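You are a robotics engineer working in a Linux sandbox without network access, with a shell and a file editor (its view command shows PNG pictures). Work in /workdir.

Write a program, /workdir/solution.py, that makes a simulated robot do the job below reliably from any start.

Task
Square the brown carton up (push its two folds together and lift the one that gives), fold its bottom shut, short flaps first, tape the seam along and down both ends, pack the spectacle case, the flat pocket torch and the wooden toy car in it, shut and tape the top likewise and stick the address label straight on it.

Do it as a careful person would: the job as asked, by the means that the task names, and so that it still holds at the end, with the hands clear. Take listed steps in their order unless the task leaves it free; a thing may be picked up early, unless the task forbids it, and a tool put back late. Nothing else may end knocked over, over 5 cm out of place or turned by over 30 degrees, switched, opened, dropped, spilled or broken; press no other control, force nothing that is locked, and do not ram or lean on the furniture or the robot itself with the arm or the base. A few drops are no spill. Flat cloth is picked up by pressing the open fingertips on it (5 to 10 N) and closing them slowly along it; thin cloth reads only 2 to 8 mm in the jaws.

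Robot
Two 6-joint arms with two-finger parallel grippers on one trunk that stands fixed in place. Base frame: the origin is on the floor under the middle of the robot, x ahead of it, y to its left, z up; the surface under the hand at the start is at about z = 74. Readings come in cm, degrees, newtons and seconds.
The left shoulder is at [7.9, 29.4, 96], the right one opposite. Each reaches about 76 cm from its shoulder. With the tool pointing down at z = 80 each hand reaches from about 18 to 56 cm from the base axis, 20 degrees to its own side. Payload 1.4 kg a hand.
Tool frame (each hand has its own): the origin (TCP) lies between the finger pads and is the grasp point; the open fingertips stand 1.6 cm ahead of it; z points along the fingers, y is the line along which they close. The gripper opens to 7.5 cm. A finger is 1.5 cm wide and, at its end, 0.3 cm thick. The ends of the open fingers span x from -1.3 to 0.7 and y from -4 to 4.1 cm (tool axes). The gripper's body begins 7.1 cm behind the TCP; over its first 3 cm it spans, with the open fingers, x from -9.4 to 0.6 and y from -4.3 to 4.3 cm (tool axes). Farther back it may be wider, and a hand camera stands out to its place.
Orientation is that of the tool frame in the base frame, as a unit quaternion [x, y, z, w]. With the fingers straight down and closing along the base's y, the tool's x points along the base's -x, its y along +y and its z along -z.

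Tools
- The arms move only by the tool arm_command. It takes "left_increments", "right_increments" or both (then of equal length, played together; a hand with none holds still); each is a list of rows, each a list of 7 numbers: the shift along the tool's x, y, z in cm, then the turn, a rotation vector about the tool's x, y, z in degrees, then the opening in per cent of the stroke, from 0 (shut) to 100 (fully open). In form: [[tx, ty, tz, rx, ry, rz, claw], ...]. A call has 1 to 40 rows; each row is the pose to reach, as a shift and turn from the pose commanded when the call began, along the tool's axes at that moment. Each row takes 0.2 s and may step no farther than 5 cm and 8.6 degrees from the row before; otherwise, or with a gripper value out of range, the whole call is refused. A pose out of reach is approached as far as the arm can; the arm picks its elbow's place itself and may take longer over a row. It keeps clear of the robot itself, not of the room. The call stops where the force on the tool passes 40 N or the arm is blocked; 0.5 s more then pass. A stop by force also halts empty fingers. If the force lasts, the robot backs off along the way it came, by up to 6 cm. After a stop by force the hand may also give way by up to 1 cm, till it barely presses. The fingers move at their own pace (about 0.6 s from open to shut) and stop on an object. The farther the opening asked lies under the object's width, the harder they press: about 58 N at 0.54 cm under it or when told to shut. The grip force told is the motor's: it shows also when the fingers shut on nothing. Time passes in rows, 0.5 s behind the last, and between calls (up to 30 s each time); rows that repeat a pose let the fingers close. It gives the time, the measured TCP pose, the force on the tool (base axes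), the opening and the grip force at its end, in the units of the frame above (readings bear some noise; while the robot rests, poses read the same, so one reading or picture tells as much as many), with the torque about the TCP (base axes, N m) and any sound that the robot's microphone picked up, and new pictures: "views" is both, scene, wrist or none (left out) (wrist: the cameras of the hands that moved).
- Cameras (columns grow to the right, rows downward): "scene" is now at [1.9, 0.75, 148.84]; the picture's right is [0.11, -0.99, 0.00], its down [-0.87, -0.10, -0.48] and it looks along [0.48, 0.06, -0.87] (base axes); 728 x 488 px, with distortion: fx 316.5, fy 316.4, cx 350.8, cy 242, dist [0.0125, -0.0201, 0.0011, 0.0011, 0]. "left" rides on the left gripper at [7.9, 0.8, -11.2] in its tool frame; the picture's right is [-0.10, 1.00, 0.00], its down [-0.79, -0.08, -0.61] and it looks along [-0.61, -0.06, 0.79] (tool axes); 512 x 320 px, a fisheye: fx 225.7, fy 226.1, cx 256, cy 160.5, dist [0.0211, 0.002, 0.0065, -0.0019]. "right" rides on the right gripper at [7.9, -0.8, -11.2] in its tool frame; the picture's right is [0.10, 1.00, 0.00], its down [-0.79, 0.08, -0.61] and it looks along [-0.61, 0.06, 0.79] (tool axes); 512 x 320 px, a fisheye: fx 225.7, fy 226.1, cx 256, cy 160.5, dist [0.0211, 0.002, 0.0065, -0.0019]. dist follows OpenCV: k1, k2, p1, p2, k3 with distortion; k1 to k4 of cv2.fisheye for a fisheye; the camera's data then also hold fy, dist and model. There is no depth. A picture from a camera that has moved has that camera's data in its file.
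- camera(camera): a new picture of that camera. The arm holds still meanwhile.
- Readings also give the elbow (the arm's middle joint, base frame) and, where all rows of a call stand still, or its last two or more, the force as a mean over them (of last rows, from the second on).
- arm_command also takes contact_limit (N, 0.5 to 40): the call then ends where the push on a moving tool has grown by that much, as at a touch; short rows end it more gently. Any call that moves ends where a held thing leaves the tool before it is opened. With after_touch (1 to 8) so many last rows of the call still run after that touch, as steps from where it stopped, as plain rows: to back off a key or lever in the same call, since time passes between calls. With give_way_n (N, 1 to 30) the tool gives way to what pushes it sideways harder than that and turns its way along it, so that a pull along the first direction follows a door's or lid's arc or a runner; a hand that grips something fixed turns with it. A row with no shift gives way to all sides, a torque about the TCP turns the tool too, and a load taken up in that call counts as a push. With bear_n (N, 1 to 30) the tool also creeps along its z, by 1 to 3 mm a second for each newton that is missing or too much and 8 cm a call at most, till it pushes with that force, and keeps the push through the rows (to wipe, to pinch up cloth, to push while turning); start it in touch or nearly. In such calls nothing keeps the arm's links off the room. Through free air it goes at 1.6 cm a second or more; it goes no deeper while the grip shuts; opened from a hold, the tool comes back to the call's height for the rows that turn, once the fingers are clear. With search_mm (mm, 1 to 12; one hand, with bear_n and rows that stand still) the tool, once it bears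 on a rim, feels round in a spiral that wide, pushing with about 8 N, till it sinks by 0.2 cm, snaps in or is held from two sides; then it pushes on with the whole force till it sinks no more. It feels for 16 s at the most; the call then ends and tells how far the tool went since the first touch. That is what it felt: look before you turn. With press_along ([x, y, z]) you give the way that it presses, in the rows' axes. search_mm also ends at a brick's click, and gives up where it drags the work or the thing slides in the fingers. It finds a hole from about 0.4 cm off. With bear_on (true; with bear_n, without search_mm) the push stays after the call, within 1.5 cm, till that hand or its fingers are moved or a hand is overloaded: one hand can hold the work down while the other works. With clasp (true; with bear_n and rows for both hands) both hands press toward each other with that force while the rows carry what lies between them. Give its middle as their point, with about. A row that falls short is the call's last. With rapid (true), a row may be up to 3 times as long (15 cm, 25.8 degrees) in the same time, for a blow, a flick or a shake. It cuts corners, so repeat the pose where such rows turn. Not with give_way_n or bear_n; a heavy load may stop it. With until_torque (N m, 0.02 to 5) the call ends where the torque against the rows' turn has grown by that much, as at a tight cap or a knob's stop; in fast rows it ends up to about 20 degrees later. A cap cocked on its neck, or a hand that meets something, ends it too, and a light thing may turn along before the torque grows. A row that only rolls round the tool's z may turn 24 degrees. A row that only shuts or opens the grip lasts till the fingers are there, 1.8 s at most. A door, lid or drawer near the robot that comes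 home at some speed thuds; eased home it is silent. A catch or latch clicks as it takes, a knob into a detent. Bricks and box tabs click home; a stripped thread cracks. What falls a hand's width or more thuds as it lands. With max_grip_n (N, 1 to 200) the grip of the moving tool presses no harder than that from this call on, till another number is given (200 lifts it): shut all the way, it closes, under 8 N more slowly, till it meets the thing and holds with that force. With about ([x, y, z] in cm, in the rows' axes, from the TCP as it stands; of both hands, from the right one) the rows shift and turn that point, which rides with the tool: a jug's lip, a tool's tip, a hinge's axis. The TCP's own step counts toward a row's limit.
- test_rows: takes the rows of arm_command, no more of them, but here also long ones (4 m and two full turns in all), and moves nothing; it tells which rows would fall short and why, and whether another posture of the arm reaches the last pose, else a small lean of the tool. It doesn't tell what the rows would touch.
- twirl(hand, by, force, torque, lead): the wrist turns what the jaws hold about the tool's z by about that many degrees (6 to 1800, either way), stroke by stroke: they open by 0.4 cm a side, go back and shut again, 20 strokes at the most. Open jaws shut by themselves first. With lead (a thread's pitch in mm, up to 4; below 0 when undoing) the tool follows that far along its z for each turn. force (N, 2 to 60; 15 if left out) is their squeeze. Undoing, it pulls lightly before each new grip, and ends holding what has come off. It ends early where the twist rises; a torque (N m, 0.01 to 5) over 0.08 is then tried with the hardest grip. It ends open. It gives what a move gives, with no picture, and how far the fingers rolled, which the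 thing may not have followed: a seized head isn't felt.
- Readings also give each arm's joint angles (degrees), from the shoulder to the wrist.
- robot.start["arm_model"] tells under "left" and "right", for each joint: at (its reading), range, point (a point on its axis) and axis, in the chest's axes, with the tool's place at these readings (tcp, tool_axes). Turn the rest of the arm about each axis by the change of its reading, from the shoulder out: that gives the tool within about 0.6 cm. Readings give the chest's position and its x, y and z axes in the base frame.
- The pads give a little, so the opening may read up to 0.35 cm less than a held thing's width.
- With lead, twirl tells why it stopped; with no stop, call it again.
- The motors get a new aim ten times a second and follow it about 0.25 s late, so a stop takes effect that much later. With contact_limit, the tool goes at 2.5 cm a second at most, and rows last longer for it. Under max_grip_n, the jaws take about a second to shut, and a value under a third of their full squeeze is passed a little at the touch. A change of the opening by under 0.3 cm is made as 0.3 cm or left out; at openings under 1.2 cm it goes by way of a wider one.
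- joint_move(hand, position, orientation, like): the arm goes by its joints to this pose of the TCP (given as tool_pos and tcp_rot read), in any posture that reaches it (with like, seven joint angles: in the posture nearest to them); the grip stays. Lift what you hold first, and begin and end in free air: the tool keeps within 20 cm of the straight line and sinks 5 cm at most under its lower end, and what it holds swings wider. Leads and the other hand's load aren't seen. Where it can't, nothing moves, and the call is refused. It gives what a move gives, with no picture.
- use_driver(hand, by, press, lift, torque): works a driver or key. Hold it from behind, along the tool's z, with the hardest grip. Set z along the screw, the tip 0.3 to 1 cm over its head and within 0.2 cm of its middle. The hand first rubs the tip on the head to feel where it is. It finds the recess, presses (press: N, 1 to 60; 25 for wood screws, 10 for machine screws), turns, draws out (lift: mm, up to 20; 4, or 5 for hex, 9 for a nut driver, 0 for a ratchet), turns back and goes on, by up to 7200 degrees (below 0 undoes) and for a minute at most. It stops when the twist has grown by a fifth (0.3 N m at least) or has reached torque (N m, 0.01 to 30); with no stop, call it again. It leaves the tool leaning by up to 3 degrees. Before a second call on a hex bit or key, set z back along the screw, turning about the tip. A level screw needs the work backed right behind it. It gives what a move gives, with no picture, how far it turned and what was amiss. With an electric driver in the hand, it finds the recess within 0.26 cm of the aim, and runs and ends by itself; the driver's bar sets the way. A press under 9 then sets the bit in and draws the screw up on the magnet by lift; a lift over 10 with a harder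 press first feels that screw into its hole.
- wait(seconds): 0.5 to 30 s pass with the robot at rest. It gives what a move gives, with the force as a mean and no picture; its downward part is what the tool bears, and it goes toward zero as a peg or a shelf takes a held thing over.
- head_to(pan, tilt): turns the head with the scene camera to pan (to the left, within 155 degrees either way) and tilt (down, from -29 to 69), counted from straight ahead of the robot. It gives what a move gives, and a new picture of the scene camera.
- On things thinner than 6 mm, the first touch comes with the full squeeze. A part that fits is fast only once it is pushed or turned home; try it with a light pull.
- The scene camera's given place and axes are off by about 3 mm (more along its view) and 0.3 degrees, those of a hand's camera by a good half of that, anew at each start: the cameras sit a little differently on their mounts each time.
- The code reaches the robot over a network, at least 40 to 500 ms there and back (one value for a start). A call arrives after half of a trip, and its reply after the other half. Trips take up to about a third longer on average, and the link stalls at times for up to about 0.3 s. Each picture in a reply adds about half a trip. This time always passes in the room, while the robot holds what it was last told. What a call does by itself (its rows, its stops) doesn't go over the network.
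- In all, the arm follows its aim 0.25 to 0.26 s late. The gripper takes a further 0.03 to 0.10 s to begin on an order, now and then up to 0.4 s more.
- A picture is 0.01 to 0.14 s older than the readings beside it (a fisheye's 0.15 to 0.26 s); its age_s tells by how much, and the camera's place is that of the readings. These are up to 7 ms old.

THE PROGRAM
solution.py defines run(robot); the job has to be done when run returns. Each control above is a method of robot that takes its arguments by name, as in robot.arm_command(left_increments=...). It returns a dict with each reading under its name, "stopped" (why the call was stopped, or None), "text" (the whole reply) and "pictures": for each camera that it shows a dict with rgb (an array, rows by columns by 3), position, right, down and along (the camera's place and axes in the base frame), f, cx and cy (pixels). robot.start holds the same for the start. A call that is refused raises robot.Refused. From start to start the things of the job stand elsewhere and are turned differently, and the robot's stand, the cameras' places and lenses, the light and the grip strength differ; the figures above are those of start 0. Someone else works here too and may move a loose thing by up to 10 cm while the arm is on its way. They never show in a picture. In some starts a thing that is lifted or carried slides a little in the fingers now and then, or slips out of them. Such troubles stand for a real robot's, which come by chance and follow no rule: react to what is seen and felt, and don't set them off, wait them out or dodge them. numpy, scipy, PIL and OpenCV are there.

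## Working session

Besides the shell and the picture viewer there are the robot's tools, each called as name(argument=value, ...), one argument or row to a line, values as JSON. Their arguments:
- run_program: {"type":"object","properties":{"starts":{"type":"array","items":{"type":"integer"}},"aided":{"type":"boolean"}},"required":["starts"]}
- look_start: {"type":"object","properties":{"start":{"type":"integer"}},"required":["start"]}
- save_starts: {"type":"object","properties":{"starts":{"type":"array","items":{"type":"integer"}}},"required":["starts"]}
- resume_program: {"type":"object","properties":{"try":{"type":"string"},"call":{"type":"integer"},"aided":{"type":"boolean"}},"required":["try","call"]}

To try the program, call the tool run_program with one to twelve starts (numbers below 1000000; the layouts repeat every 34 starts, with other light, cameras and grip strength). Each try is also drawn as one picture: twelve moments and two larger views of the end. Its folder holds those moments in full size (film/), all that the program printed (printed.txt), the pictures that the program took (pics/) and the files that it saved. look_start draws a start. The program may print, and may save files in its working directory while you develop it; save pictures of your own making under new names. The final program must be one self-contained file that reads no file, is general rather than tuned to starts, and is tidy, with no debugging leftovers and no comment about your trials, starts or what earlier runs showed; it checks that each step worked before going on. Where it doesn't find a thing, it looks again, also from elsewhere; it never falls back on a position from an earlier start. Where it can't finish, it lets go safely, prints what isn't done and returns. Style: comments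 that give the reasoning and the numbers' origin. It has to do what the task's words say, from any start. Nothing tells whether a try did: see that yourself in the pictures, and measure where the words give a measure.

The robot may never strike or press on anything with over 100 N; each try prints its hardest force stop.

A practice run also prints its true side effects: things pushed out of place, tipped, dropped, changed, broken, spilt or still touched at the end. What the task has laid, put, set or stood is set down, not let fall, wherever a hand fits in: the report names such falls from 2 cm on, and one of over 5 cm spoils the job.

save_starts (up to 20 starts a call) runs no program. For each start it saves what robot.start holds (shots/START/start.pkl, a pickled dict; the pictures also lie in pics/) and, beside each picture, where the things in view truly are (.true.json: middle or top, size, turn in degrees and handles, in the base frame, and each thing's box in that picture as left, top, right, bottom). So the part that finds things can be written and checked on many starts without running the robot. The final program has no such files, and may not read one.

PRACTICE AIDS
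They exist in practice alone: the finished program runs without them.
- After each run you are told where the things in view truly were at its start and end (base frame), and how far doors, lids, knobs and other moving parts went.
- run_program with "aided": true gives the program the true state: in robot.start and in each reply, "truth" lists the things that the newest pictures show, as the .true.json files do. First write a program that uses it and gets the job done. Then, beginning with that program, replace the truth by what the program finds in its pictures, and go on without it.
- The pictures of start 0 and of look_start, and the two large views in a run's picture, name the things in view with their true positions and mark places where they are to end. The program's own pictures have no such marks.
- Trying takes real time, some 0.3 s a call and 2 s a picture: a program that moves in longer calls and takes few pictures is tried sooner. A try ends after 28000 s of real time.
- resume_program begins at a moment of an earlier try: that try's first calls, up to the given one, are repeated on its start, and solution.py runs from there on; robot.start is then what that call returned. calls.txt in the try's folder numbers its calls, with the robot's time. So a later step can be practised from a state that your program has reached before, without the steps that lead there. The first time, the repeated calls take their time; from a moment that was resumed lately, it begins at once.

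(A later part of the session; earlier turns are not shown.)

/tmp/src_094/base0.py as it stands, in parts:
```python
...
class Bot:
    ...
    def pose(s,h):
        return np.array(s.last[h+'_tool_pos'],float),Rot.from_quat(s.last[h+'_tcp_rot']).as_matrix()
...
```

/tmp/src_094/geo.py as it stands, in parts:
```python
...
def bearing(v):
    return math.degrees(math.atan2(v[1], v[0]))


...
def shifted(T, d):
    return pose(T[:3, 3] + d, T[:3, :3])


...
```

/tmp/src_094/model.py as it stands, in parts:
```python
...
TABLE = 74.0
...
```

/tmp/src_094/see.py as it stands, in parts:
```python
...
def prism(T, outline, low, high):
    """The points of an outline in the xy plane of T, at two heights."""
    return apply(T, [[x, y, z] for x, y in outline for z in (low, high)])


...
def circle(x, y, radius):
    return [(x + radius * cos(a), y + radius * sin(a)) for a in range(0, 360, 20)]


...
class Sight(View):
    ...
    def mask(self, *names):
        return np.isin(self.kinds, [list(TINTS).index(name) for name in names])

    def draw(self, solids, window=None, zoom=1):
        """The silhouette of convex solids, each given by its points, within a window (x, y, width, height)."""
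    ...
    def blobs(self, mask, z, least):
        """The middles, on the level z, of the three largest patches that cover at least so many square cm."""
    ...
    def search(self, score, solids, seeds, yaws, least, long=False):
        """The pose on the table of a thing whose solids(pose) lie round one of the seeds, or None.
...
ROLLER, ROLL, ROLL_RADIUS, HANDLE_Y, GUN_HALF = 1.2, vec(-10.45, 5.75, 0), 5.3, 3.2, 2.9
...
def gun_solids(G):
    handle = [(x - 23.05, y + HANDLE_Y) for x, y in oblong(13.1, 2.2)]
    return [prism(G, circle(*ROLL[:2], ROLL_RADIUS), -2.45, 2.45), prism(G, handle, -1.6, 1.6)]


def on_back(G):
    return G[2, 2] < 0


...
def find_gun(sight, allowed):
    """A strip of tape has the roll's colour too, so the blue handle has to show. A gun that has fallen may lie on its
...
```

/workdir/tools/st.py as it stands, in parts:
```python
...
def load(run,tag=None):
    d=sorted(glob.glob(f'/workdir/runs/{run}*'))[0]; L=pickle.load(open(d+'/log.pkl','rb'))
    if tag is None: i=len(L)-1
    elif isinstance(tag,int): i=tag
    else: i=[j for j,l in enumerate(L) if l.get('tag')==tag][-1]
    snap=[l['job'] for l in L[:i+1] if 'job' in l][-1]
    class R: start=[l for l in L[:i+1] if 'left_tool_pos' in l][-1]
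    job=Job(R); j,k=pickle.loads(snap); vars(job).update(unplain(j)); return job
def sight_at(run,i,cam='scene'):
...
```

run_program(
  starts=[244,246,248,23,25],
  aided=true,
)

```text
start 244: the program ran to its end; ended at 100 s after 63 calls; force stops 0; side effects: none; picture: runs/096_start244/film.png
truly, at the start (base frame, cm): brown carton middle [36.3, -18.0, 74.2], turned -95.0 degrees; spectacle case middle [40.3, 21.2, 75.7], turned 163.0 degrees; brown carton inside top [31.8, -17.6, 82.3], turned -95.0 degrees; flat pocket torch middle [40.4, 8.8, 75.5], turned -33.0 degrees; wooden toy car middle [28.7, 5.3, 75.9], turned 79.0 degrees; address label middle [58.6, -5.7, 81.5], turned -94.0 degrees; brown carton back wall middle [34.9, -34.0, 75.1], turned to 178.0 degrees (shut 90.0, open 0.0); brown carton left wall middle [36.5, -15.0, 74.8], turned to 2.0 degrees (shut 90.0, open 0.0); brown carton back bottom flap middle [25.8, -33.2, 75.1], turned to 0.0 degrees (shut 90.0, open 0.0); brown carton front bottom flap middle [27.2, -17.3, 74.2], turned to 0.0 degrees (shut 90.0, open 0.0); brown carton left bottom flap middle [27.8, -14.3, 74.8], turned to 0.0 degrees (shut 90.0, open 0.0); brown carton back top flap middle [44.0, -34.7, 75.1], turned to 0.0 degrees (shut 90.0, open 0.0); brown carton front top flap middle [45.4, -18.8, 74.2], turned to 0.0 degrees (shut 90.0, open 0.0); brown carton left top flap middle [45.2, -15.8, 74.8], turned to 0.0 degrees (shut 90.0, open 0.0); label feeder middle [61.2, -5.9, 77.7], turned -94.0 degrees
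truly, at the end (base frame, cm): brown carton middle [36.3, -18.0, 74.2], turned -95.0 degrees; spectacle case middle [40.3, 21.2, 75.7], turned 163.0 degrees; brown carton inside top [31.8, -17.6, 82.3], turned -95.0 degrees; flat pocket torch middle [40.4, 8.8, 75.5], turned -33.0 degrees; wooden toy car middle [28.7, 5.3, 75.9], turned 79.0 degrees; address label middle [58.6, -5.7, 81.5], turned -94.0 degrees; blue tape gun middle [42.3, -70.4, 76.9], turned 10.0 degrees; brown carton right wall middle [34.7, -37.0, 74.5], turned to 2.0 degrees (shut 90.0, open 0.0); brown carton right top flap middle [43.4, -37.7, 74.5], turned to -0.0 degrees (shut 90.0, open 0.0); brown carton back wall middle [34.9, -34.0, 75.1], turned to 178.0 degrees (shut 90.0, open 0.0); brown carton back top flap middle [44.0, -34.7, 75.1], turned to 0.0 degrees (shut 90.0, open 0.0); brown carton back bottom flap middle [25.8, -33.2, 75.1], turned to 0.0 degrees (shut 90.0, open 0.0)
truly, parts that move: brown carton back wall turns from 90 (shut) to 0 (open) degrees: 178 at the start, 178 to 178 on the way, 178 at the end; brown carton left wall turns from 90 (shut) to 0 (open) degrees: 2 at the start, 2 to 2 on the way, 2 at the end; brown carton back bottom flap turns from 90 (shut) to 0 (open) degrees: 0 at the start, 0 to 0 on the way, 0 at the end; brown carton front bottom flap turns from 90 (shut) to 0 (open) degrees: 0 at the start, 0 to 0 on the way, 0 at the end; brown carton left bottom flap turns from 90 (shut) to 0 (open) degrees: 0 at the start, 0 to 0 on the way, 0 at the end; brown carton back top flap turns from 90 (shut) to 0 (open) degrees: 0 at the start, 0 to 0 on the way, 0 at the end; brown carton front top flap turns from 90 (shut) to 0 (open) degrees: 0 at the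 start, 0 to 0 on the way, 0 at the end; brown carton left top flap turns from 90 (shut) to 0 (open) degrees: 0 at the start, 0 to 0 on the way, 0 at the end

start 246: the program ran to its end; ended at 92 s after 73 calls; force stops 0; side effects: none; picture: runs/096_start246/film.png
truly, at the start (base frame, cm): spectacle case middle [45.7, 24.6, 75.7], turned 23.0 degrees; brown carton inside top [47.5, -17.0, 82.3], turned -90.0 degrees; flat pocket torch middle [55.4, -1.6, 75.5], turned -163.0 degrees; wooden toy car middle [50.3, 13.2, 75.9], turned -11.0 degrees; address label middle [71.5, 8.0, 81.5], turned -90.0 degrees; brown carton front bottom flap middle [42.9, -17.0, 74.2], turned to 0.0 degrees (shut 90.0, open 0.0); brown carton left bottom flap middle [43.3, -14.0, 74.8], turned to 0.0 degrees (shut 90.0, open 0.0); brown carton back bottom flap middle [42.9, -33.0, 75.1], turned to 0.0 degrees (shut 90.0, open 0.0); brown carton left wall middle [52.0, -14.0, 74.8], turned to 2.0 degrees (shut 90.0, open 0.0); brown carton back wall middle [52.0, -33.0, 75.1], turned to 178.0 degrees (shut 90.0, open 0.0); brown carton left top flap middle [60.7, -14.0, 74.8], turned to 0.0 degrees (shut 90.0, open 0.0); brown carton front top flap middle [61.1, -17.0, 74.2], turned to 0.0 degrees (shut 90.0, open 0.0); brown carton back top flap middle [61.1, -33.0, 75.1], turned to 0.0 degrees (shut 90.0, open 0.0)
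truly, at the end (base frame, cm): spectacle case middle [45.7, 24.6, 75.7], turned 23.0 degrees; brown carton inside top [47.5, -17.0, 82.3], turned -90.0 degrees; flat pocket torch middle [55.4, -1.6, 75.5], turned -163.0 degrees; wooden toy car middle [50.3, 13.2, 75.9], turned -11.0 degrees; address label middle [71.5, 8.0, 81.5], turned -90.0 degrees; blue tape gun middle [48.9, -61.2, 76.9], turned 23.0 degrees; brown carton right bottom flap middle [43.2, -36.0, 74.5], turned to -0.0 degrees (shut 90.0, open 0.0); brown carton right wall middle [52.0, -36.0, 74.5], turned to 2.0 degrees (shut 90.0, open 0.0); brown carton back bottom flap middle [42.9, -33.0, 75.1], turned to 0.0 degrees (shut 90.0, open 0.0); brown carton back wall middle [52.0, -33.0, 75.1], turned to 178.0 degrees (shut 90.0, open 0.0); brown carton back top flap middle [61.1, -33.0, 75.1], turned to 0.0 degrees (shut 90.0, open 0.0)
truly, parts that move: brown carton front bottom flap turns from 90 (shut) to 0 (open) degrees: 0 at the start, 0 to 0 on the way, 0 at the end; brown carton left bottom flap turns from 90 (shut) to 0 (open) degrees: 0 at the start, 0 to 0 on the way, 0 at the end; brown carton back bottom flap turns from 90 (shut) to 0 (open) degrees: 0 at the start, 0 to 0 on the way, 0 at the end; brown carton left wall turns from 90 (shut) to 0 (open) degrees: 2 at the start, 2 to 2 on the way, 2 at the end; brown carton back wall turns from 90 (shut) to 0 (open) degrees: 178 at the start, 178 to 178 on the way, 178 at the end; brown carton left top flap turns from 90 (shut) to 0 (open) degrees: 0 at the start, 0 to 0 on the way, 0 at the end; brown carton front top flap turns from 90 (shut) to 0 (open) degrees: 0 at the start, 0 to 0 on the way, 0 at the end; brown carton back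 top flap turns from 90 (shut) to 0 (open) degrees: 0 at the start, 0 to 0 on the way, 0 at the end

start 248: the program ran to its end; ended at 85 s after 61 calls; force stops 0; side effects: none; picture: runs/096_start248/film.png
truly, at the start (base frame, cm): brown carton middle [53.4, -19.8, 74.2], turned -112.0 degrees; spectacle case middle [47.1, 32.6, 75.7], turned -164.0 degrees; brown carton inside top [49.3, -18.1, 82.3], turned -112.0 degrees; flat pocket torch middle [56.1, 17.9, 75.5], turned -25.0 degrees; wooden toy car middle [51.4, 0.7, 75.9], turned 16.0 degrees; address label middle [68.8, 14.8, 81.5], turned -84.0 degrees; brown carton front bottom flap middle [44.9, -16.4, 74.2], turned to 0.0 degrees (shut 90.0, open 0.0); brown carton back bottom flap middle [38.9, -31.2, 75.1], turned to 0.0 degrees (shut 90.0, open 0.0); brown carton left bottom flap middle [46.4, -13.7, 74.8], turned to 0.0 degrees (shut 90.0, open 0.0); brown carton right bottom flap middle [38.1, -34.1, 74.5], turned to -0.0 degrees (shut 90.0, open 0.0); brown carton back wall middle [47.4, -34.6, 75.1], turned to 178.0 degrees (shut 90.0, open 0.0); brown carton left wall middle [54.5, -17.0, 74.8], turned to 2.0 degrees (shut 90.0, open 0.0); brown carton left top flap middle [62.6, -20.3, 74.8], turned to 0.0 degrees (shut 90.0, open 0.0); brown carton back top flap middle [55.8, -38.1, 75.1], turned to 0.0 degrees (shut 90.0, open 0.0)
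truly, at the end (base frame, cm): brown carton middle [53.4, -19.8, 74.2], turned -112.0 degrees; spectacle case middle [47.1, 32.6, 75.7], turned -164.0 degrees; brown carton inside top [49.3, -18.1, 82.3], turned -112.0 degrees; flat pocket torch middle [56.1, 17.9, 75.5], turned -25.0 degrees; wooden toy car middle [51.4, 0.7, 75.9], turned 16.0 degrees; blue tape gun middle [49.0, -62.0, 76.9], turned 21.0 degrees; brown carton right top flap middle [54.3, -40.7, 74.5], turned to -0.0 degrees (shut 90.0, open 0.0); brown carton right wall middle [46.2, -37.4, 74.5], turned to 2.0 degrees (shut 90.0, open 0.0); brown carton back top flap middle [55.8, -38.1, 75.1], turned to 0.0 degrees (shut 90.0, open 0.0); brown carton back wall middle [47.4, -34.6, 75.1], turned to 178.0 degrees (shut 90.0, open 0.0); brown carton right bottom flap middle [38.1, -34.1, 74.5], turned to -0.0 degrees (shut 90.0, open 0.0); brown carton back bottom flap middle [38.9, -31.2, 75.1], turned to 0.0 degrees (shut 90.0, open 0.0)
truly, parts that move: brown carton front bottom flap turns from 90 (shut) to 0 (open) degrees: 0 at the start, 0 to 0 on the way, 0 at the end; brown carton back bottom flap turns from 90 (shut) to 0 (open) degrees: 0 at the start, 0 to 0 on the way, 0 at the end; brown carton left bottom flap turns from 90 (shut) to 0 (open) degrees: 0 at the start, 0 to 0 on the way, 0 at the end; brown carton right bottom flap turns from 90 (shut) to 0 (open) degrees: -0 at the start, -0 to -0 on the way, -0 at the end; brown carton back wall turns from 90 (shut) to 0 (open) degrees: 178 at the start, 178 to 178 on the way, 178 at the end; brown carton left wall turns from 90 (shut) to 0 (open) degrees: 2 at the start, 2 to 2 on the way, 2 at the end; brown carton left top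 flap turns from 90 (shut) to 0 (open) degrees: 0 at the start, 0 to 0 on the way, 0 at the end; brown carton back top flap turns from 90 (shut) to 0 (open) degrees: 0 at the start, 0 to 0 on the way, 0 at the end

start 23: the program ran to its end; ended at 67 s after 46 calls; force stops 0; side effects: none; picture: runs/096_start23/film.png
truly, at the start (base frame, cm): brown carton middle [39.7, -27.8, 74.2], turned -85.0 degrees; spectacle case middle [59.0, 21.7, 75.7], turned -54.0 degrees; brown carton inside top [35.2, -28.2, 82.3], turned -85.0 degrees; flat pocket torch middle [46.6, -4.3, 75.5], turned 73.0 degrees; wooden toy car middle [50.8, 8.7, 75.9], turned -3.0 degrees; address label middle [63.7, -2.4, 81.5], turned -104.0 degrees; brown carton left bottom flap middle [30.7, -25.6, 74.8], turned to 0.0 degrees (shut 90.0, open 0.0); brown carton front bottom flap middle [30.6, -28.6, 74.2], turned to 0.0 degrees (shut 90.0, open 0.0); brown carton left wall middle [39.4, -24.8, 74.8], turned to 2.0 degrees (shut 90.0, open 0.0); brown carton left top flap middle [48.1, -24.1, 74.8], turned to 0.0 degrees (shut 90.0, open 0.0); brown carton front top flap middle [48.8, -27.1, 74.2], turned to 0.0 degrees (shut 90.0, open 0.0); brown carton back bottom flap middle [31.9, -44.5, 75.1], turned to 0.0 degrees (shut 90.0, open 0.0); brown carton back wall middle [41.0, -43.8, 75.1], turned to 178.0 degrees (shut 90.0, open 0.0); brown carton back top flap middle [50.1, -43.0, 75.1], turned to 0.0 degrees (shut 90.0, open 0.0)
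truly, at the end (base frame, cm): brown carton middle [39.7, -27.8, 74.2], turned -85.0 degrees; spectacle case middle [59.0, 21.7, 75.7], turned -54.0 degrees; brown carton inside top [35.2, -28.2, 82.3], turned -85.0 degrees; flat pocket torch middle [46.6, -4.3, 75.5], turned 73.0 degrees; wooden toy car middle [50.8, 8.7, 75.9], turned -3.0 degrees; address label middle [63.7, -2.4, 81.5], turned -104.0 degrees; brown carton back bottom flap middle [31.9, -44.5, 75.1], turned to 0.0 degrees (shut 90.0, open 0.0); brown carton right bottom flap middle [32.6, -47.5, 74.5], turned to -0.0 degrees (shut 90.0, open 0.0); brown carton back wall middle [41.0, -43.8, 75.1], turned to 178.0 degrees (shut 90.0, open 0.0)
truly, parts that move: brown carton left bottom flap turns from 90 (shut) to 0 (open) degrees: 0 at the start, 0 to 0 on the way, 0 at the end; brown carton front bottom flap turns from 90 (shut) to 0 (open) degrees: 0 at the start, 0 to 0 on the way, 0 at the end; brown carton left wall turns from 90 (shut) to 0 (open) degrees: 2 at the start, 2 to 2 on the way, 2 at the end; brown carton left top flap turns from 90 (shut) to 0 (open) degrees: 0 at the start, 0 to 0 on the way, 0 at the end; brown carton front top flap turns from 90 (shut) to 0 (open) degrees: 0 at the start, 0 to 0 on the way, 0 at the end; brown carton back bottom flap turns from 90 (shut) to 0 (open) degrees: 0 at the start, 0 to 0 on the way, 0 at the end; brown carton back wall turns from 90 (shut) to 0 (open) degrees: 178 at the start, 178 to 178 on the way, 178 at the end; brown carton back top flap turns from 90 (shut) to 0 (open) degrees: 0 at the start, 0 to 0 on the way, 0 at the end

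start 25: the program ran to its end; ended at 102 s after 63 calls; force stops 0; side effects: none; picture: runs/096_start25/film.png
truly, at the start (base frame, cm): brown carton middle [31.8, -29.7, 74.2], turned -73.0 degrees; spectacle case middle [37.9, 12.5, 75.7], turned -37.0 degrees; brown carton inside top [27.6, -30.9, 82.3], turned -73.0 degrees; flat pocket torch middle [44.1, -4.4, 75.5], turned 131.0 degrees; wooden toy car middle [31.7, -7.2, 75.9], turned -13.0 degrees; address label middle [58.1, 4.1, 81.5], turned -108.0 degrees; brown carton left wall middle [31.0, -26.8, 74.8], turned to 2.0 degrees (shut 90.0, open 0.0); brown carton left top flap middle [39.4, -24.3, 74.8], turned to 0.0 degrees (shut 90.0, open 0.0); brown carton left bottom flap middle [22.6, -29.3, 74.8], turned to 0.0 degrees (shut 90.0, open 0.0); brown carton front top flap middle [40.6, -27.1, 74.2], turned to 0.0 degrees (shut 90.0, open 0.0); brown carton front bottom flap middle [23.1, -32.3, 74.2], turned to 0.0 degrees (shut 90.0, open 0.0); brown carton back wall middle [36.4, -45.0, 75.1], turned to 178.0 degrees (shut 90.0, open 0.0); brown carton back top flap middle [45.1, -42.4, 75.1], turned to 0.0 degrees (shut 90.0, open 0.0); brown carton back bottom flap middle [27.6, -47.6, 75.1], turned to 0.0 degrees (shut 90.0, open 0.0); carton leaflet middle [68.3, -37.3, 87.3], turned -107.0 degrees
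truly, at the end (base frame, cm): brown carton middle [31.8, -29.7, 74.2], turned -73.0 degrees; spectacle case middle [37.9, 12.5, 75.7], turned -37.0 degrees; flat pocket torch middle [44.1, -4.4, 75.5], turned 131.0 degrees; wooden toy car middle [31.7, -7.2, 75.9], turned -13.0 degrees; address label middle [58.1, 4.1, 81.5], turned -108.0 degrees; blue tape gun middle [42.3, -69.1, 76.9], turned 10.0 degrees; brown carton right bottom flap middle [28.9, -50.4, 74.5], turned to -0.0 degrees (shut 90.0, open 0.0); brown carton right wall middle [37.2, -47.9, 74.5], turned to 2.0 degrees (shut 90.0, open 0.0); brown carton back bottom flap middle [27.6, -47.6, 75.1], turned to 0.0 degrees (shut 90.0, open 0.0); brown carton back wall middle [36.4, -45.0, 75.1], turned to 178.0 degrees (shut 90.0, open 0.0); brown carton right top flap middle [45.6, -45.4, 74.5], turned to -0.0 degrees (shut 90.0, open 0.0); brown carton back top flap middle [45.1, -42.4, 75.1], turned to 0.0 degrees (shut 90.0, open 0.0); brown carton front bottom flap middle [23.1, -32.3, 74.2], turned to 0.0 degrees (shut 90.0, open 0.0); brown carton left bottom flap middle [22.6, -29.3, 74.8], turned to 0.0 degrees (shut 90.0, open 0.0); brown carton front top flap middle [40.6, -27.1, 74.2], turned to 0.0 degrees (shut 90.0, open 0.0); brown carton left wall middle [31.0, -26.8, 74.8], turned to 2.0 degrees (shut 90.0, open 0.0)
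truly, parts that move: brown carton left wall turns from 90 (shut) to 0 (open) degrees: 2 at the start, 2 to 2 on the way, 2 at the end; brown carton left top flap turns from 90 (shut) to 0 (open) degrees: 0 at the start, 0 to 0 on the way, 0 at the end; brown carton left bottom flap turns from 90 (shut) to 0 (open) degrees: 0 at the start, 0 to 0 on the way, 0 at the end; brown carton front top flap turns from 90 (shut) to 0 (open) degrees: 0 at the start, 0 to 0 on the way, 0 at the end; brown carton front bottom flap turns from 90 (shut) to 0 (open) degrees: 0 at the start, 0 to 0 on the way, 0 at the end; brown carton back wall turns from 90 (shut) to 0 (open) degrees: 178 at the start, 178 to 178 on the way, 178 at the end; brown carton back top flap turns from 90 (shut) to 0 (open) degrees: 0 at the start, 0 to 0 on the way, 0 at the end; brown carton back bottom flap turns from 90 (shut) to 0 (open) degrees: 0 at the start, 0 to 0 on the way, 0 at the end
```

```bash
cd /workdir; for s in 244 246 248 23 25; do echo == $s; grep -v "^==\|TRUTH\|^ *$" runs/096_start$s/printed.txt | sed "s/'name': 'blue tape gun', //; s/'size.*'yaw'/yaw/; s/'foot_top_z.*'handles'//" | cut -c1-150; done
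```

```text
== 244
HOME None
  plan 1.8 lay the tape gun ready (38, -72, 10) r q5=108@0=2.0
  plan 0.7 move the tape gun (0, 50, -21, 1, -9, 0) r reach@1=1.7
  plan 0.7 move the tape gun (0, 50, -21, 1, -9, 0) r reach@1=1.7
  #18 [ 37.4 -72.1  76.6] [-0.5 -0.1 -0.4] [ 0.  0. -1.] 2.18 gun [41.8, -70.5, 77.3] [[32.8, -73.8, 77.6]] 9.0 3
  #20 [ 38.  -71.9  76. ] [-0.4 -0.  -0.1] [-2. -0.  2.] 2.18 gun [42.3, -70.3, 77.0] [[33.4, -73.6, 76.9]] 10.0 1
  #22 [ 38.  -71.9  76. ] [-0.5 -0.  -0.1] [-1. -1.  1.] 7.5 gun [42.3, -70.4, 76.9] [[33.4, -73.6, 76.9]] 10.0 0
  #24 [ 38.3 -71.8  81.2] [-0.1  0.1 -0.4] [ 0. -2. -1.] 7.5 gun [42.3, -70.4, 76.9] [[33.4, -73.6, 76.9]] 10.0 0
  plan 1.1 move the tape gun (1, 50, -21, 1, 0, 0) r reach@2=1.7
  plan -99.0 move the tape gun None -
Trouble: found no way to move the tape gun
   at #29  ['return_gun:1641', 'move_gun:1503', 'take_gun:1468', 'take:1304', 'noted:1466', 'plan:1500']
   seen [ 35.9 -25.5  75.2] -96 6 moved [-0.3 -0.4] err [ 0.4  0.4 -0. ] -1 true shear [2.0] tilt 0
  plan 1.1 move the tape gun (1, 50, -21, 1, 0, 0) r reach@2=1.7
  plan -99.0 move the tape gun None -
Trouble: found no way to move the tape gun
   at #37  ['return_gun:1641', 'move_gun:1503', 'take_gun:1468', 'take:1304', 'noted:1466', 'plan:1500']
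   seen [ 35.9 -25.6  75.2] -96 6 moved [-0.2 -0.4] err [ 0.4  0.4 -0. ] -1 true shear [2.0] tilt 0
  plan 1.1 move the tape gun (1, 50, -21, 1, 0, 0) r reach@2=1.7
  plan -99.0 move the tape gun None -
Trouble: found no way to move the tape gun
   at #45  ['return_gun:1641', 'move_gun:1503', 'take_gun:1468', 'take:1304', 'noted:1466', 'plan:1500']
   seen [ 35.9 -25.6  75.1] -96 6 moved [-0.2 -0.4] err [ 0.4  0.3 -0. ] -1 true shear [2.0] tilt 0
  plan 1.1 move the tape gun (1, 50, -21, 1, 0, 0) r reach@2=1.7
  plan -99.0 move the tape gun None -
Trouble: found no way to move the tape gun
   at #53  ['return_gun:1641', 'move_gun:1503', 'take_gun:1468', 'take:1304', 'noted:1466', 'plan:1500']
   seen [ 35.9 -25.5  75.2] -96 6 moved [-0.3 -0.4] err [ 0.4  0.4 -0. ] -1 true shear [2.0] tilt 0
  plan 1.1 move the tape gun (1, 50, -21, 1, 0, 0) r reach@2=1.7
  plan -99.0 move the tape gun None -
Trouble: found no way to move the tape gun
   at #61  ['return_gun:1641', 'move_gun:1503', 'take_gun:1468', 'take:1304', 'noted:1466', 'plan:1500']
END {'centre': [42.3, -70.4, 76.9], yaw: 10.0, 'tilt': 0, : [[33.4, -73.6, 76.9]]}
== 246
HOME None
  plan 1.8 lay the tape gun ready (44, -66, 20) r q5=107@0=2.2
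  plan 1.4 move the tape gun (0, 30, -21, 1, 0, 0) r reach@0=3.2
  plan 1.3 move the tape gun (0, 40, -21, 1, 0, 0) r reach@0=3.4
  #18 [ 43.  -66.4  76.3] [-0.7 -0.3 -0.5] [-1.  2. -3.] 2.18 gun [47.0, -61.7, 77.6] [[38.6, -66.3, 77.4]] 19.0 6
  #20 [ 44.  -66.2  75.8] [-0.5 -0.4 -0.1] [-3.  3.  2.] 2.18 gun [47.8, -61.6, 77.4] [[39.5, -66.3, 76.8]] 19.0 6
  #22 [ 43.8 -64.7  76.2] [-0.6  1.1  0.2] [-3.  0.  8.] 7.39 gun [47.8, -61.3, 76.9] [[39.5, -65.9, 76.9]] 18.0 0
  #24 [ 44.5 -65.6  81.3] [ 0.1  0.2 -0.2] [-1.  2. -0.] 7.46 gun [47.8, -61.3, 76.9] [[39.5, -65.9, 76.9]] 18.0 0
  plan 1.3 move the tape gun (0, 40, -21, 1, 0, 0) r reach@2=3.4
  plan 1.3 move the tape gun (0, 40, -21, 1, 0, 0) r reach@2=3.4
  plan -99.0 move the tape gun None -
Trouble: found no way to move the tape gun
   at #31  ['return_gun:1641', 'move_gun:1503', 'take_gun:1468', 'take:1304', 'noted:1466', 'plan:1500']
  plan 1.3 move the tape gun (0, 40, -21, 1, 0, 0) r reach@2=3.4
  plan 1.3 move the tape gun (0, 40, -21, 1, 0, 0) r reach@2=3.4
  plan -99.0 move the tape gun None -
Trouble: found no way to move the tape gun
   at #41  ['return_gun:1641', 'move_gun:1503', 'take_gun:1468', 'take:1304', 'noted:1466', 'plan:1500']
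  plan 1.3 move the tape gun (0, 40, -21, 1, 0, 0) r reach@2=3.4
  plan 1.3 move the tape gun (0, 40, -21, 1, 0, 0) r reach@2=3.4
  plan -99.0 move the tape gun None -
Trouble: found no way to move the tape gun
   at #51  ['return_gun:1641', 'move_gun:1503', 'take_gun:1468', 'take:1304', 'noted:1466', 'plan:1500']
  plan 1.3 move the tape gun (0, 40, -21, 1, 0, 0) r reach@2=3.4
  plan 1.3 move the tape gun (0, 40, -21, 1, 0, 0) r reach@2=3.4
  plan -99.0 move the tape gun None -
Trouble: found no way to move the tape gun
   at #61  ['return_gun:1641', 'move_gun:1503', 'take_gun:1468', 'take:1304', 'noted:1466', 'plan:1500']
  plan 1.3 move the tape gun (0, 40, -21, 1, 0, 0) r reach@2=3.4
  plan 1.3 move the tape gun (0, 40, -21, 1, 0, 0) r reach@0=3.1
  plan -99.0 move the tape gun None -
Trouble: found no way to move the tape gun
   at #71  ['return_gun:1641', 'move_gun:1503', 'take_gun:1468', 'take:1304', 'noted:1466', 'plan:1500']
END {'centre': [48.9, -61.2, 76.9], yaw: 23.0, 'tilt': 0, : [[41.0, -66.5, 76.9]]}
== 248
HOME None
  plan 1.6 lay the tape gun ready (44, -66, 20) r q5=107@0=2.2
  plan 0.7 move the tape gun (0, 30, -21, -1, -9, 0) r q5=111@0=1.4
  #16 [ 42.6 -66.7  75.9] [-0.5 -0.4 -0.4] [-0. -0. -2.] 2.17 gun [48.6, -62.3, 77.6] [[40.4, -67.2, 77.9]] 21.0 3
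  #18 [ 43.2 -66.4  74.9] [-0.4 -0.4 -0.4] [-1.  1. -2.] 2.17 gun [49.0, -62.0, 77.0] [[40.9, -66.9, 76.9]] 21.0 2
  #20 [ 43.4 -66.1  75.2] [-0.2 -0.2 -0.1] [-2.  1.  0.] 7.5 gun [49.0, -62.0, 76.9] [[40.9, -66.9, 76.9]] 21.0 0
  #22 [ 43.4 -66.1  80.6] [-0.2 -0.1 -0.3] [ 1. -3. -1.] 7.5 gun [49.0, -62.0, 76.9] [[40.9, -66.9, 76.9]] 21.0 0
  plan 1.1 move the tape gun (1, 50, -21, 1, 0, 0) r reach@2=2.5
  plan -99.0 move the tape gun None -
Trouble: found no way to move the tape gun
   at #27  ['return_gun:1641', 'move_gun:1503', 'take_gun:1468', 'take:1304', 'noted:1466', 'plan:1500']
   seen [ 50.9 -26.6  74.7] -112 3 moved [-0.3 -0.6] err [ 0.6  0.6 -0. ] 0 true shear [] tilt 0
  plan 1.1 move the tape gun (1, 50, -21, 1, 0, 0) r reach@2=2.5
  plan -99.0 move the tape gun None -
Trouble: found no way to move the tape gun
   at #35  ['return_gun:1641', 'move_gun:1503', 'take_gun:1468', 'take:1304', 'noted:1466', 'plan:1500']
   seen [ 50.9 -26.6  74.8] -113 3 moved [-0.3 -0.6] err [ 0.6  0.6 -0. ] -1 true shear [] tilt 0
  plan 1.1 move the tape gun (1, 50, -21, 1, 0, 0) r reach@2=2.5
  plan -99.0 move the tape gun None -
Trouble: found no way to move the tape gun
   at #43  ['return_gun:1641', 'move_gun:1503', 'take_gun:1468', 'take:1304', 'noted:1466', 'plan:1500']
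   seen [ 50.9 -26.6  74.7] -112 3 moved [-0.3 -0.6] err [ 0.6  0.6 -0. ] 0 true shear [] tilt 0
  plan 1.1 move the tape gun (1, 50, -21, 1, 0, 0) r reach@2=2.5
  plan -99.0 move the tape gun None -
Trouble: found no way to move the tape gun
   at #51  ['return_gun:1641', 'move_gun:1503', 'take_gun:1468', 'take:1304', 'noted:1466', 'plan:1500']
   seen [ 51.  -26.6  74.7] -112 3 moved [-0.3 -0.6] err [ 0.6  0.6 -0. ] 0 true shear [] tilt 0
  plan 1.1 move the tape gun (1, 50, -21, 1, 0, 0) r reach@2=2.5
  plan -99.0 move the tape gun None -
Trouble: found no way to move the tape gun
   at #59  ['return_gun:1641', 'move_gun:1503', 'take_gun:1468', 'take:1304', 'noted:1466', 'plan:1500']
END {'centre': [49.0, -62.0, 76.9], yaw: 21.0, 'tilt': 0, : [[40.9, -66.9, 76.9]]}
== 23
HOME None
  plan 1.6 lay the tape gun ready (40, -70, 20) r reach@2=2.8
  plan 0.4 move the tape gun (0, 20, -21, -1, -18, 0) r reach@1=1.8
  #16 [ 38.1 -70.8  76.1] [-0.8 -0.4 -0.1] [ 0. -3.  3.] 2.19 gun [42.7, -66.9, 77.4] [[34.9, -72.3, 76.6]] 24.0 6
  #18 [ 39.  -70.4  75.8] [-0.6 -0.4  0.7] [-3. -0.  8.] 2.19 gun [43.5, -66.5, 77.5] [[35.8, -72.0, 76.5]] 24.0 8
  #20 [ 39.2 -70.3  75.3] [-0.4 -0.3  0.2] [-0. -1.  1.] 7.48 gun [44.0, -66.8, 76.9] [[36.5, -72.6, 76.9]] 28.0 0
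  #22 [ 39.3 -70.   80.6] [-0.3 -0.   0.1] [ 2. -4. -0.] 7.48 gun [44.0, -66.8, 76.9] [[36.5, -72.6, 76.9]] 28.0 0
  plan 0.5 move the tape gun (2, 30, -21, -1, 0, 0) r reach@0=0.8
  #34 [ 50.6 -66.8  75.9] [-0.5 -0.1 -0.4] [ 1. -1. -2.] 2.19 gun [55.0, -62.9, 77.3] [[47.1, -68.2, 77.7]] 23.0 4
  #36 [ 51.3 -66.7  75.3] [-0.2  0.1 -0.1] [-0. -3.  2.] 2.19 gun [55.7, -62.8, 77.1] [[47.8, -68.0, 77.1]] 23.0 4
  #38 [ 51.5 -66.6  75.3] [-0.1  0.1 -0.1] [ 2. -2. -1.] 7.48 gun [55.8, -62.9, 76.9] [[48.0, -68.3, 76.9]] 23.0 0
  #40 [ 51.4 -66.8  80.6] [-0.1 -0.1 -0.3] [-0. -0. -2.] 7.48 gun [55.8, -62.9, 76.9] [[48.0, -68.3, 76.9]] 23.0 0
END {'centre': [55.8, -62.9, 76.9], yaw: 23.0, 'tilt': 0, : [[48.0, -68.3, 76.9]]}
== 25
HOME None
  plan 1.8 lay the tape gun ready (38, -72, 10) r q5=108@0=2.0
  plan 1.2 move the tape gun (0, 50, -21, 1, 0, 0) r reach@0=1.7
  plan 1.2 move the tape gun (0, 50, -21, 1, 0, 0) r reach@0=1.7
  #18 [ 37.4 -72.3  76.6] [-0.6 -0.3 -0.4] [-2.  2. -2.] 2.18 gun [41.8, -69.3, 77.7] [[32.9, -72.4, 78.2]] 9.0 3
  #20 [ 37.9 -72.1  75.8] [-0.5 -0.3 -0.3] [ 0.  0. -2.] 2.18 gun [42.3, -69.1, 77.2] [[33.4, -72.3, 77.2]] 9.0 2
  #22 [ 38.3 -71.9  76.1] [-0.2 -0.1 -0. ] [-1.  1.  0.] 7.49 gun [42.3, -69.1, 76.9] [[33.4, -72.3, 76.9]] 10.0 0
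  #24 [ 38.3 -71.7  81.4] [-0.2  0.  -0.3] [ 0. -1. -2.] 7.49 gun [42.3, -69.1, 76.9] [[33.4, -72.3, 76.9]] 10.0 0
  plan 1.2 move the tape gun (0, 50, -21, 1, 0, 0) r reach@2=1.7
  plan -99.0 move the tape gun None -
Trouble: found no way to move the tape gun
   at #29  ['return_gun:1641', 'move_gun:1503', 'take_gun:1468', 'take:1304', 'noted:1466', 'plan:1500']
   seen [ 34.6 -37.1  74.7] -74 2 moved [ 0.4 -0.6] err [ 0.6  0.3 -0. ] -1 true shear [2.0] tilt 0
  plan 1.2 move the tape gun (0, 50, -21, 1, 0, 0) r reach@2=1.7
  plan -99.0 move the tape gun None -
Trouble: found no way to move the tape gun
   at #37  ['return_gun:1641', 'move_gun:1503', 'take_gun:1468', 'take:1304', 'noted:1466', 'plan:1500']
   seen [ 34.6 -37.1  74.7] -74 3 moved [ 0.4 -0.6] err [ 0.6  0.3 -0. ] -1 true shear [2.0] tilt 0
  plan 1.2 move the tape gun (0, 50, -21, 1, 0, 0) r reach@2=1.7
  plan -99.0 move the tape gun None -
Trouble: found no way to move the tape gun
   at #45  ['return_gun:1641', 'move_gun:1503', 'take_gun:1468', 'take:1304', 'noted:1466', 'plan:1500']
   seen [ 34.7 -37.1  74.7] -74 2 moved [ 0.4 -0.6] err [ 0.7  0.3 -0. ] -1 true shear [2.0] tilt 0
  plan 1.2 move the tape gun (0, 50, -21, 1, 0, 0) r reach@2=1.7
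  plan -99.0 move the tape gun None -
Trouble: found no way to move the tape gun
   at #53  ['return_gun:1641', 'move_gun:1503', 'take_gun:1468', 'take:1304', 'noted:1466', 'plan:1500']
   seen [ 34.6 -37.1  74.7] -74 3 moved [ 0.4 -0.6] err [ 0.6  0.3 -0. ] -1 true shear [2.0] tilt 0
  plan 1.2 move the tape gun (0, 50, -21, 1, 0, 0) r reach@2=1.7
  plan -99.0 move the tape gun None -
Trouble: found no way to move the tape gun
   at #61  ['return_gun:1641', 'move_gun:1503', 'take_gun:1468', 'take:1304', 'noted:1466', 'plan:1500']
END {'centre': [42.3, -69.1, 76.9], yaw: 10.0, 'tilt': 0, : [[33.4, -72.3, 76.9]]}
```

```bash
cd /workdir; grep -n "def find_gun" -B3 -A62 src/see.py; grep -n "def on_back" -A4 src/*.py; cat > /tmp/t.py <<'E'
exec(open('/workdir/tools/st.py').read())
import pickle
L=pickle.load(open('/workdir/runs/096_start244/log.pkl','rb'))
print([(i,list(e['taken']) if e.get('taken') else None) for i,e in enumerate(L) if e.get('taken')][-22:])
E
./py /tmp/t.py; cat tools/st.py
```

```text
187-    return [Block(G @ pose([-8, 5, 0]), (18, 12.5, 5.8)), Block(G @ pose([-23, HANDLE_Y, 0]), (13, 2.4, 3.4))]
188-
189-
190:def find_gun(sight, allowed):
191-    """A strip of tape has the roll's colour too, so the blue handle has to show. A gun that has fallen may lie on its
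192-    back, where a grey plate covers most of the roll and of its blue hub."""
193-    blue, plate = sight.mask("blue") & allowed, sight.mask("grey") & (sight.light > -0.7)
194-    own = sight.mask("tape") & allowed | blue
195-    ways = [(pose(GUN_HALF * Z - ROLL), own, sight.blobs(own & ~blue, TABLE + 4, 15), 0.6),
196-            (pose(GUN_HALF * Z, rot(X, 180)) @ pose([23, -HANDLE_Y, 0]), own | plate & allowed, sight.blobs(blue, TABLE + 2, 15), 0.45)]
197-    for from_seed, mask, seeds, least in ways:
198-        for seed in seeds:
199-            T = sight.search(mask * 1.0 - sight.mask("table"), lambda T: gun_solids(T @ from_seed), [seed], range(0, 360, 10), least, True)
200-            if T is None:
201-                continue
202-            G = T @ from_seed
203-            handle = sight.draw(gun_solids(G)[1:]) > 0
204-            hub = sight.draw([prism(shifted(G, 2.6 * Z), circle(*ROLL[:2], 2.5), 0, 0)]) > 0
205-            covered = hub.any() and plate[hub].mean() > max(0.3, blue[hub].mean() - 0.2)
206-            if blue[handle].sum() >= 0.2 * handle.sum() and covered == on_back(G):
207-                return G
208-    return None
209-
210-
211-def flat_solids(T):
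212-    return [prism(T, oblong(LENGTH + WIDTH, HEIGHT + 2 * FLAP - 0.3), 0.1, 1.1)]
213-
214-
215-def find_flat_carton(sight, allowed):
216-    """The middle of the flat carton, with x along its walls toward the robot's right."""
217-    own = sight.mask("card") & allowed
218-    seeds = sight.blobs(own, TABLE + 1, 300)
219-    return sight.search(own * 1.0 - sight.mask("table"), flat_solids, seeds, range(-170, -9, 10), 0.5)
220-
221-
222-# The label, with x toward its yellow head, lies on top of its feeder and juts out at the other end.
223-LABEL, FEEDER = (11.4, 7.6), (11.8, 12.0, 7.5)
224-
225-
226-def label_solids(T):
227-    return [prism(T, oblong(*LABEL), 0, 0)]
228-
229-
230-def feeder_blocks(label):
231-    return [Block(label @ pose([2.6, 0, -FEEDER[2] / 2]), FEEDER), Block(label, vec(*LABEL, 0) + 1)]
232-
233-
234-def find_label(sight, allowed):
235-    z = TABLE + FEEDER[2]
236-    white = sight.mask("grey") & (sight.light > 0.15) & allowed
237-    head = sight.mask("tape") & grown(white, 6)
238-    # Closing the mask fills the print in.
239-    own = ~grown(~grown(white | head, 3), 3)
240-    for p in sight.blobs(head, z, 2):
241-        def solids(T):
242-            return [prism(T @ pose([-4.7, 0, 0]), oblong(*LABEL), FEEDER[2], FEEDER[2])]
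243-        T = sight.search(own * 2.0 - 1, solids, [p], range(0, 360, 10), 0.85)
244-        if T is not None:
245-            return T @ pose([-4.7, 0, FEEDER[2]])
246-    return None
247-
248-
249-# The leaflet stands like a roof, with x pointing away from the robot: its width, front foot, ridge and back foot.
250-LEAFLET, FOOT, RIDGE, BACK = 42.0, vec(-10.4, 0, 0), vec(5.3, 0, 26.5), vec(8.9, 0, 0)
251-
252-
src/see.py:182:def on_back(G):
src/see.py-183-    return G[2, 2] < 0
src/see.py-184-
src/see.py-185-
src/see.py-186-def gun_blocks(G):
[]
# exec(open('tools/st.py').read()); job=load('063','lay_gun_down')
import pickle,glob
exec(open('/workdir/solution.py').read().split("RESUME='")[0].split("RESUME=b")[0])
def load(run,tag=None):
    d=sorted(glob.glob(f'/workdir/runs/{run}*'))[0]; L=pickle.load(open(d+'/log.pkl','rb'))
    if tag is None: i=len(L)-1
    elif isinstance(tag,int): i=tag
    else: i=[j for j,l in enumerate(L) if l.get('tag')==tag][-1]
    snap=[l['job'] for l in L[:i+1] if 'job' in l][-1]
    class R: start=[l for l in L[:i+1] if 'left_tool_pos' in l][-1]
    job=Job(R); j,k=pickle.loads(snap); vars(job).update(unplain(j)); return job
def sight_at(run,i,cam='scene'):
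    import json
    d=sorted(glob.glob(f'/workdir/runs/{run}*'))[0]; pics=[p for p in sorted(glob.glob(d+'/pics/*.png'),key=lambda f:int(os.path.basename(f).split('_')[0])) if not os.path.basename(p).startswith('000')]
    idx=[int(l.split()[0]) for l in open(d+'/calls.txt') if l.split()[-1] in('camera','head_to')][-len(pics):]
    if os.path.exists(d+'/offset'): idx=[k-int(open(d+'/offset').read()) for k in idx]
    p=min((abs(k-i),p) for k,p in zip(idx,pics) if cam in os.path.basename(p))[1]
    j=json.load(open(p[:-4]+'.json')); j['rgb']=cv2.imread(p)[...,::-1].copy(); c=table_colour(j['rgb'])
    return Sight(j,c if c is not None else load(run,i).colours['scene'],None if cam=='scene' else load(run,i).at(cam)[:3,3])
```

```bash
cd /workdir; cat > /tmp/t.py <<'E'
exec(open('/workdir/tools/st.py').read())
ims=[]
for run,i in (('096_start244',29),('096_start246',31),('096_start248',27),('096_start25',29)):
    s=sight_at(run,i,'right'); G=find_gun(s,np.ones(s.light.shape,bool)); print(run,None if G is None else (G[:3,3].round(1),on_back(G)))
    blue, plate = s.mask("blue"), s.mask("grey") & (s.light > -0.7)
    own = s.mask("tape") | blue
    for seed in s.blobs(own & ~blue, TABLE + 4, 15):
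        fs=pose(GUN_HALF * Z - ROLL)
        T = s.search(own * 1.0 - s.mask("table"), lambda T: gun_solids(T @ fs), [seed], range(0, 360, 10), .6, True)
        if T is None: print('  none'); continue
        G=T@fs; handle = s.draw(gun_solids(G)[1:]) > 0
        hub = s.draw([prism(shifted(G, 2.6 * Z), circle(*ROLL[:2], 2.5), 0, 0)]) > 0
        print('  ',G[:3,3].round(1),round(bearing(G[:3,0])),'handle',blue[handle].mean().round(2),handle.sum(),'hub',hub.sum(),plate[hub].mean().round(2),blue[hub].mean().round(2))
    im=s.pic['rgb'].copy() if hasattr(s,'pic') else s.rgb.copy()
    ims.append(im)
cv2.imwrite('/tmp/m.png',np.vstack([np.hstack(ims[:2]),np.hstack(ims[2:])])[...,::-1])
E
./py /tmp/t.py; sed -n 1,60p src/see.py
```

```text
096_start244 None
   [ 55.5 -73.   76.9] 8 handle 0.61 10202 hub 303 0.57 0.06
096_start246 None
   [ 63.3 -63.2  76.9] 18 handle 0.85 7659 hub 360 0.41 0.41
096_start248 None
   [ 63.6 -63.   76.9] 20 handle 0.8 7363 hub 299 0.8 0.2
096_start25 None
   [ 56.8 -72.2  76.9] 10 handle 0.86 7164 hub 292 0.62 0.28


# ---------------------------------------------------------------- seeing
# Colours as log(red / green) and log(blue / green), less those of the table. That cancels the
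# light and the camera's cast: what is left varies by about 0.03.
TINTS = {"table": (0, 0), "card": (0.4, -0.16), "tape": (0.6, -0.5), "red": (0.98, 0.28), "blue": (-0.22, 0.55),
         "lime": (-0.6, -0.5), "grey": (0.17, 0.17), "floor": (0.7, 0)}


def log_colours(rgb):
    c = np.log(cv2.GaussianBlur(rgb, (0, 0), 0.8).astype(np.float32) + 4)
    return np.dstack([c[..., 0] - c[..., 1], c[..., 2] - c[..., 1], c[..., 1]])


def table_colour(rgb):
    """The colour of the dull green table, or None if hardly any of it shows."""
    c = log_colours(rgb)
    green = (np.abs(c[..., 0] + 0.18) < 0.15) & (np.abs(c[..., 1] + 0.3) < 0.2)
    return np.median(c[green], 0) if green.mean() > 0.03 else None


def corners(block):
    return apply(block.T, np.array(list(itertools.product((-1, 1), repeat=3))) * block.half)


def prism(T, outline, low, high):
    """The points of an outline in the xy plane of T, at two heights."""
    return apply(T, [[x, y, z] for x, y in outline for z in (low, high)])


def oblong(length, width, round_by=0.0):
    return [(i * (length / 2 - a), j * (width / 2 - b)) for i in (-1, 1) for j in (-1, 1)
            for a, b in ((round_by, 0), (0, round_by))]


def circle(x, y, radius):
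    return [(x + radius * cos(a), y + radius * sin(a)) for a in range(0, 360, 20)]


def lying(x, y, yaw):
    return pose([x, y, TABLE], rot(Z, yaw))


def grown(mask, by):
    return cv2.dilate(mask.astype(np.uint8), cv2.getStructuringElement(cv2.MORPH_ELLIPSE, (2 * by + 1,) * 2)) > 0


class Sight(View):
    """A view whose pixels are sorted by colour. Things are found by fitting their outlines to these."""

    def __init__(self, pic, table, tcp=None):
        super().__init__(pic)
        self.tcp = tcp  # of the hand that carries the camera
        c = log_colours(self.rgb) - table
        self.light = c[..., 2]
        self.kinds = np.argmin([np.hypot(c[..., 0] - a, c[..., 1] - b) for a, b in TINTS.values()], 0)
        # The fingers are so dark that their tint means nothing.
        self.kinds[self.light < -2.0] = list(TINTS).index("grey")

    def mask(self, *names):
```

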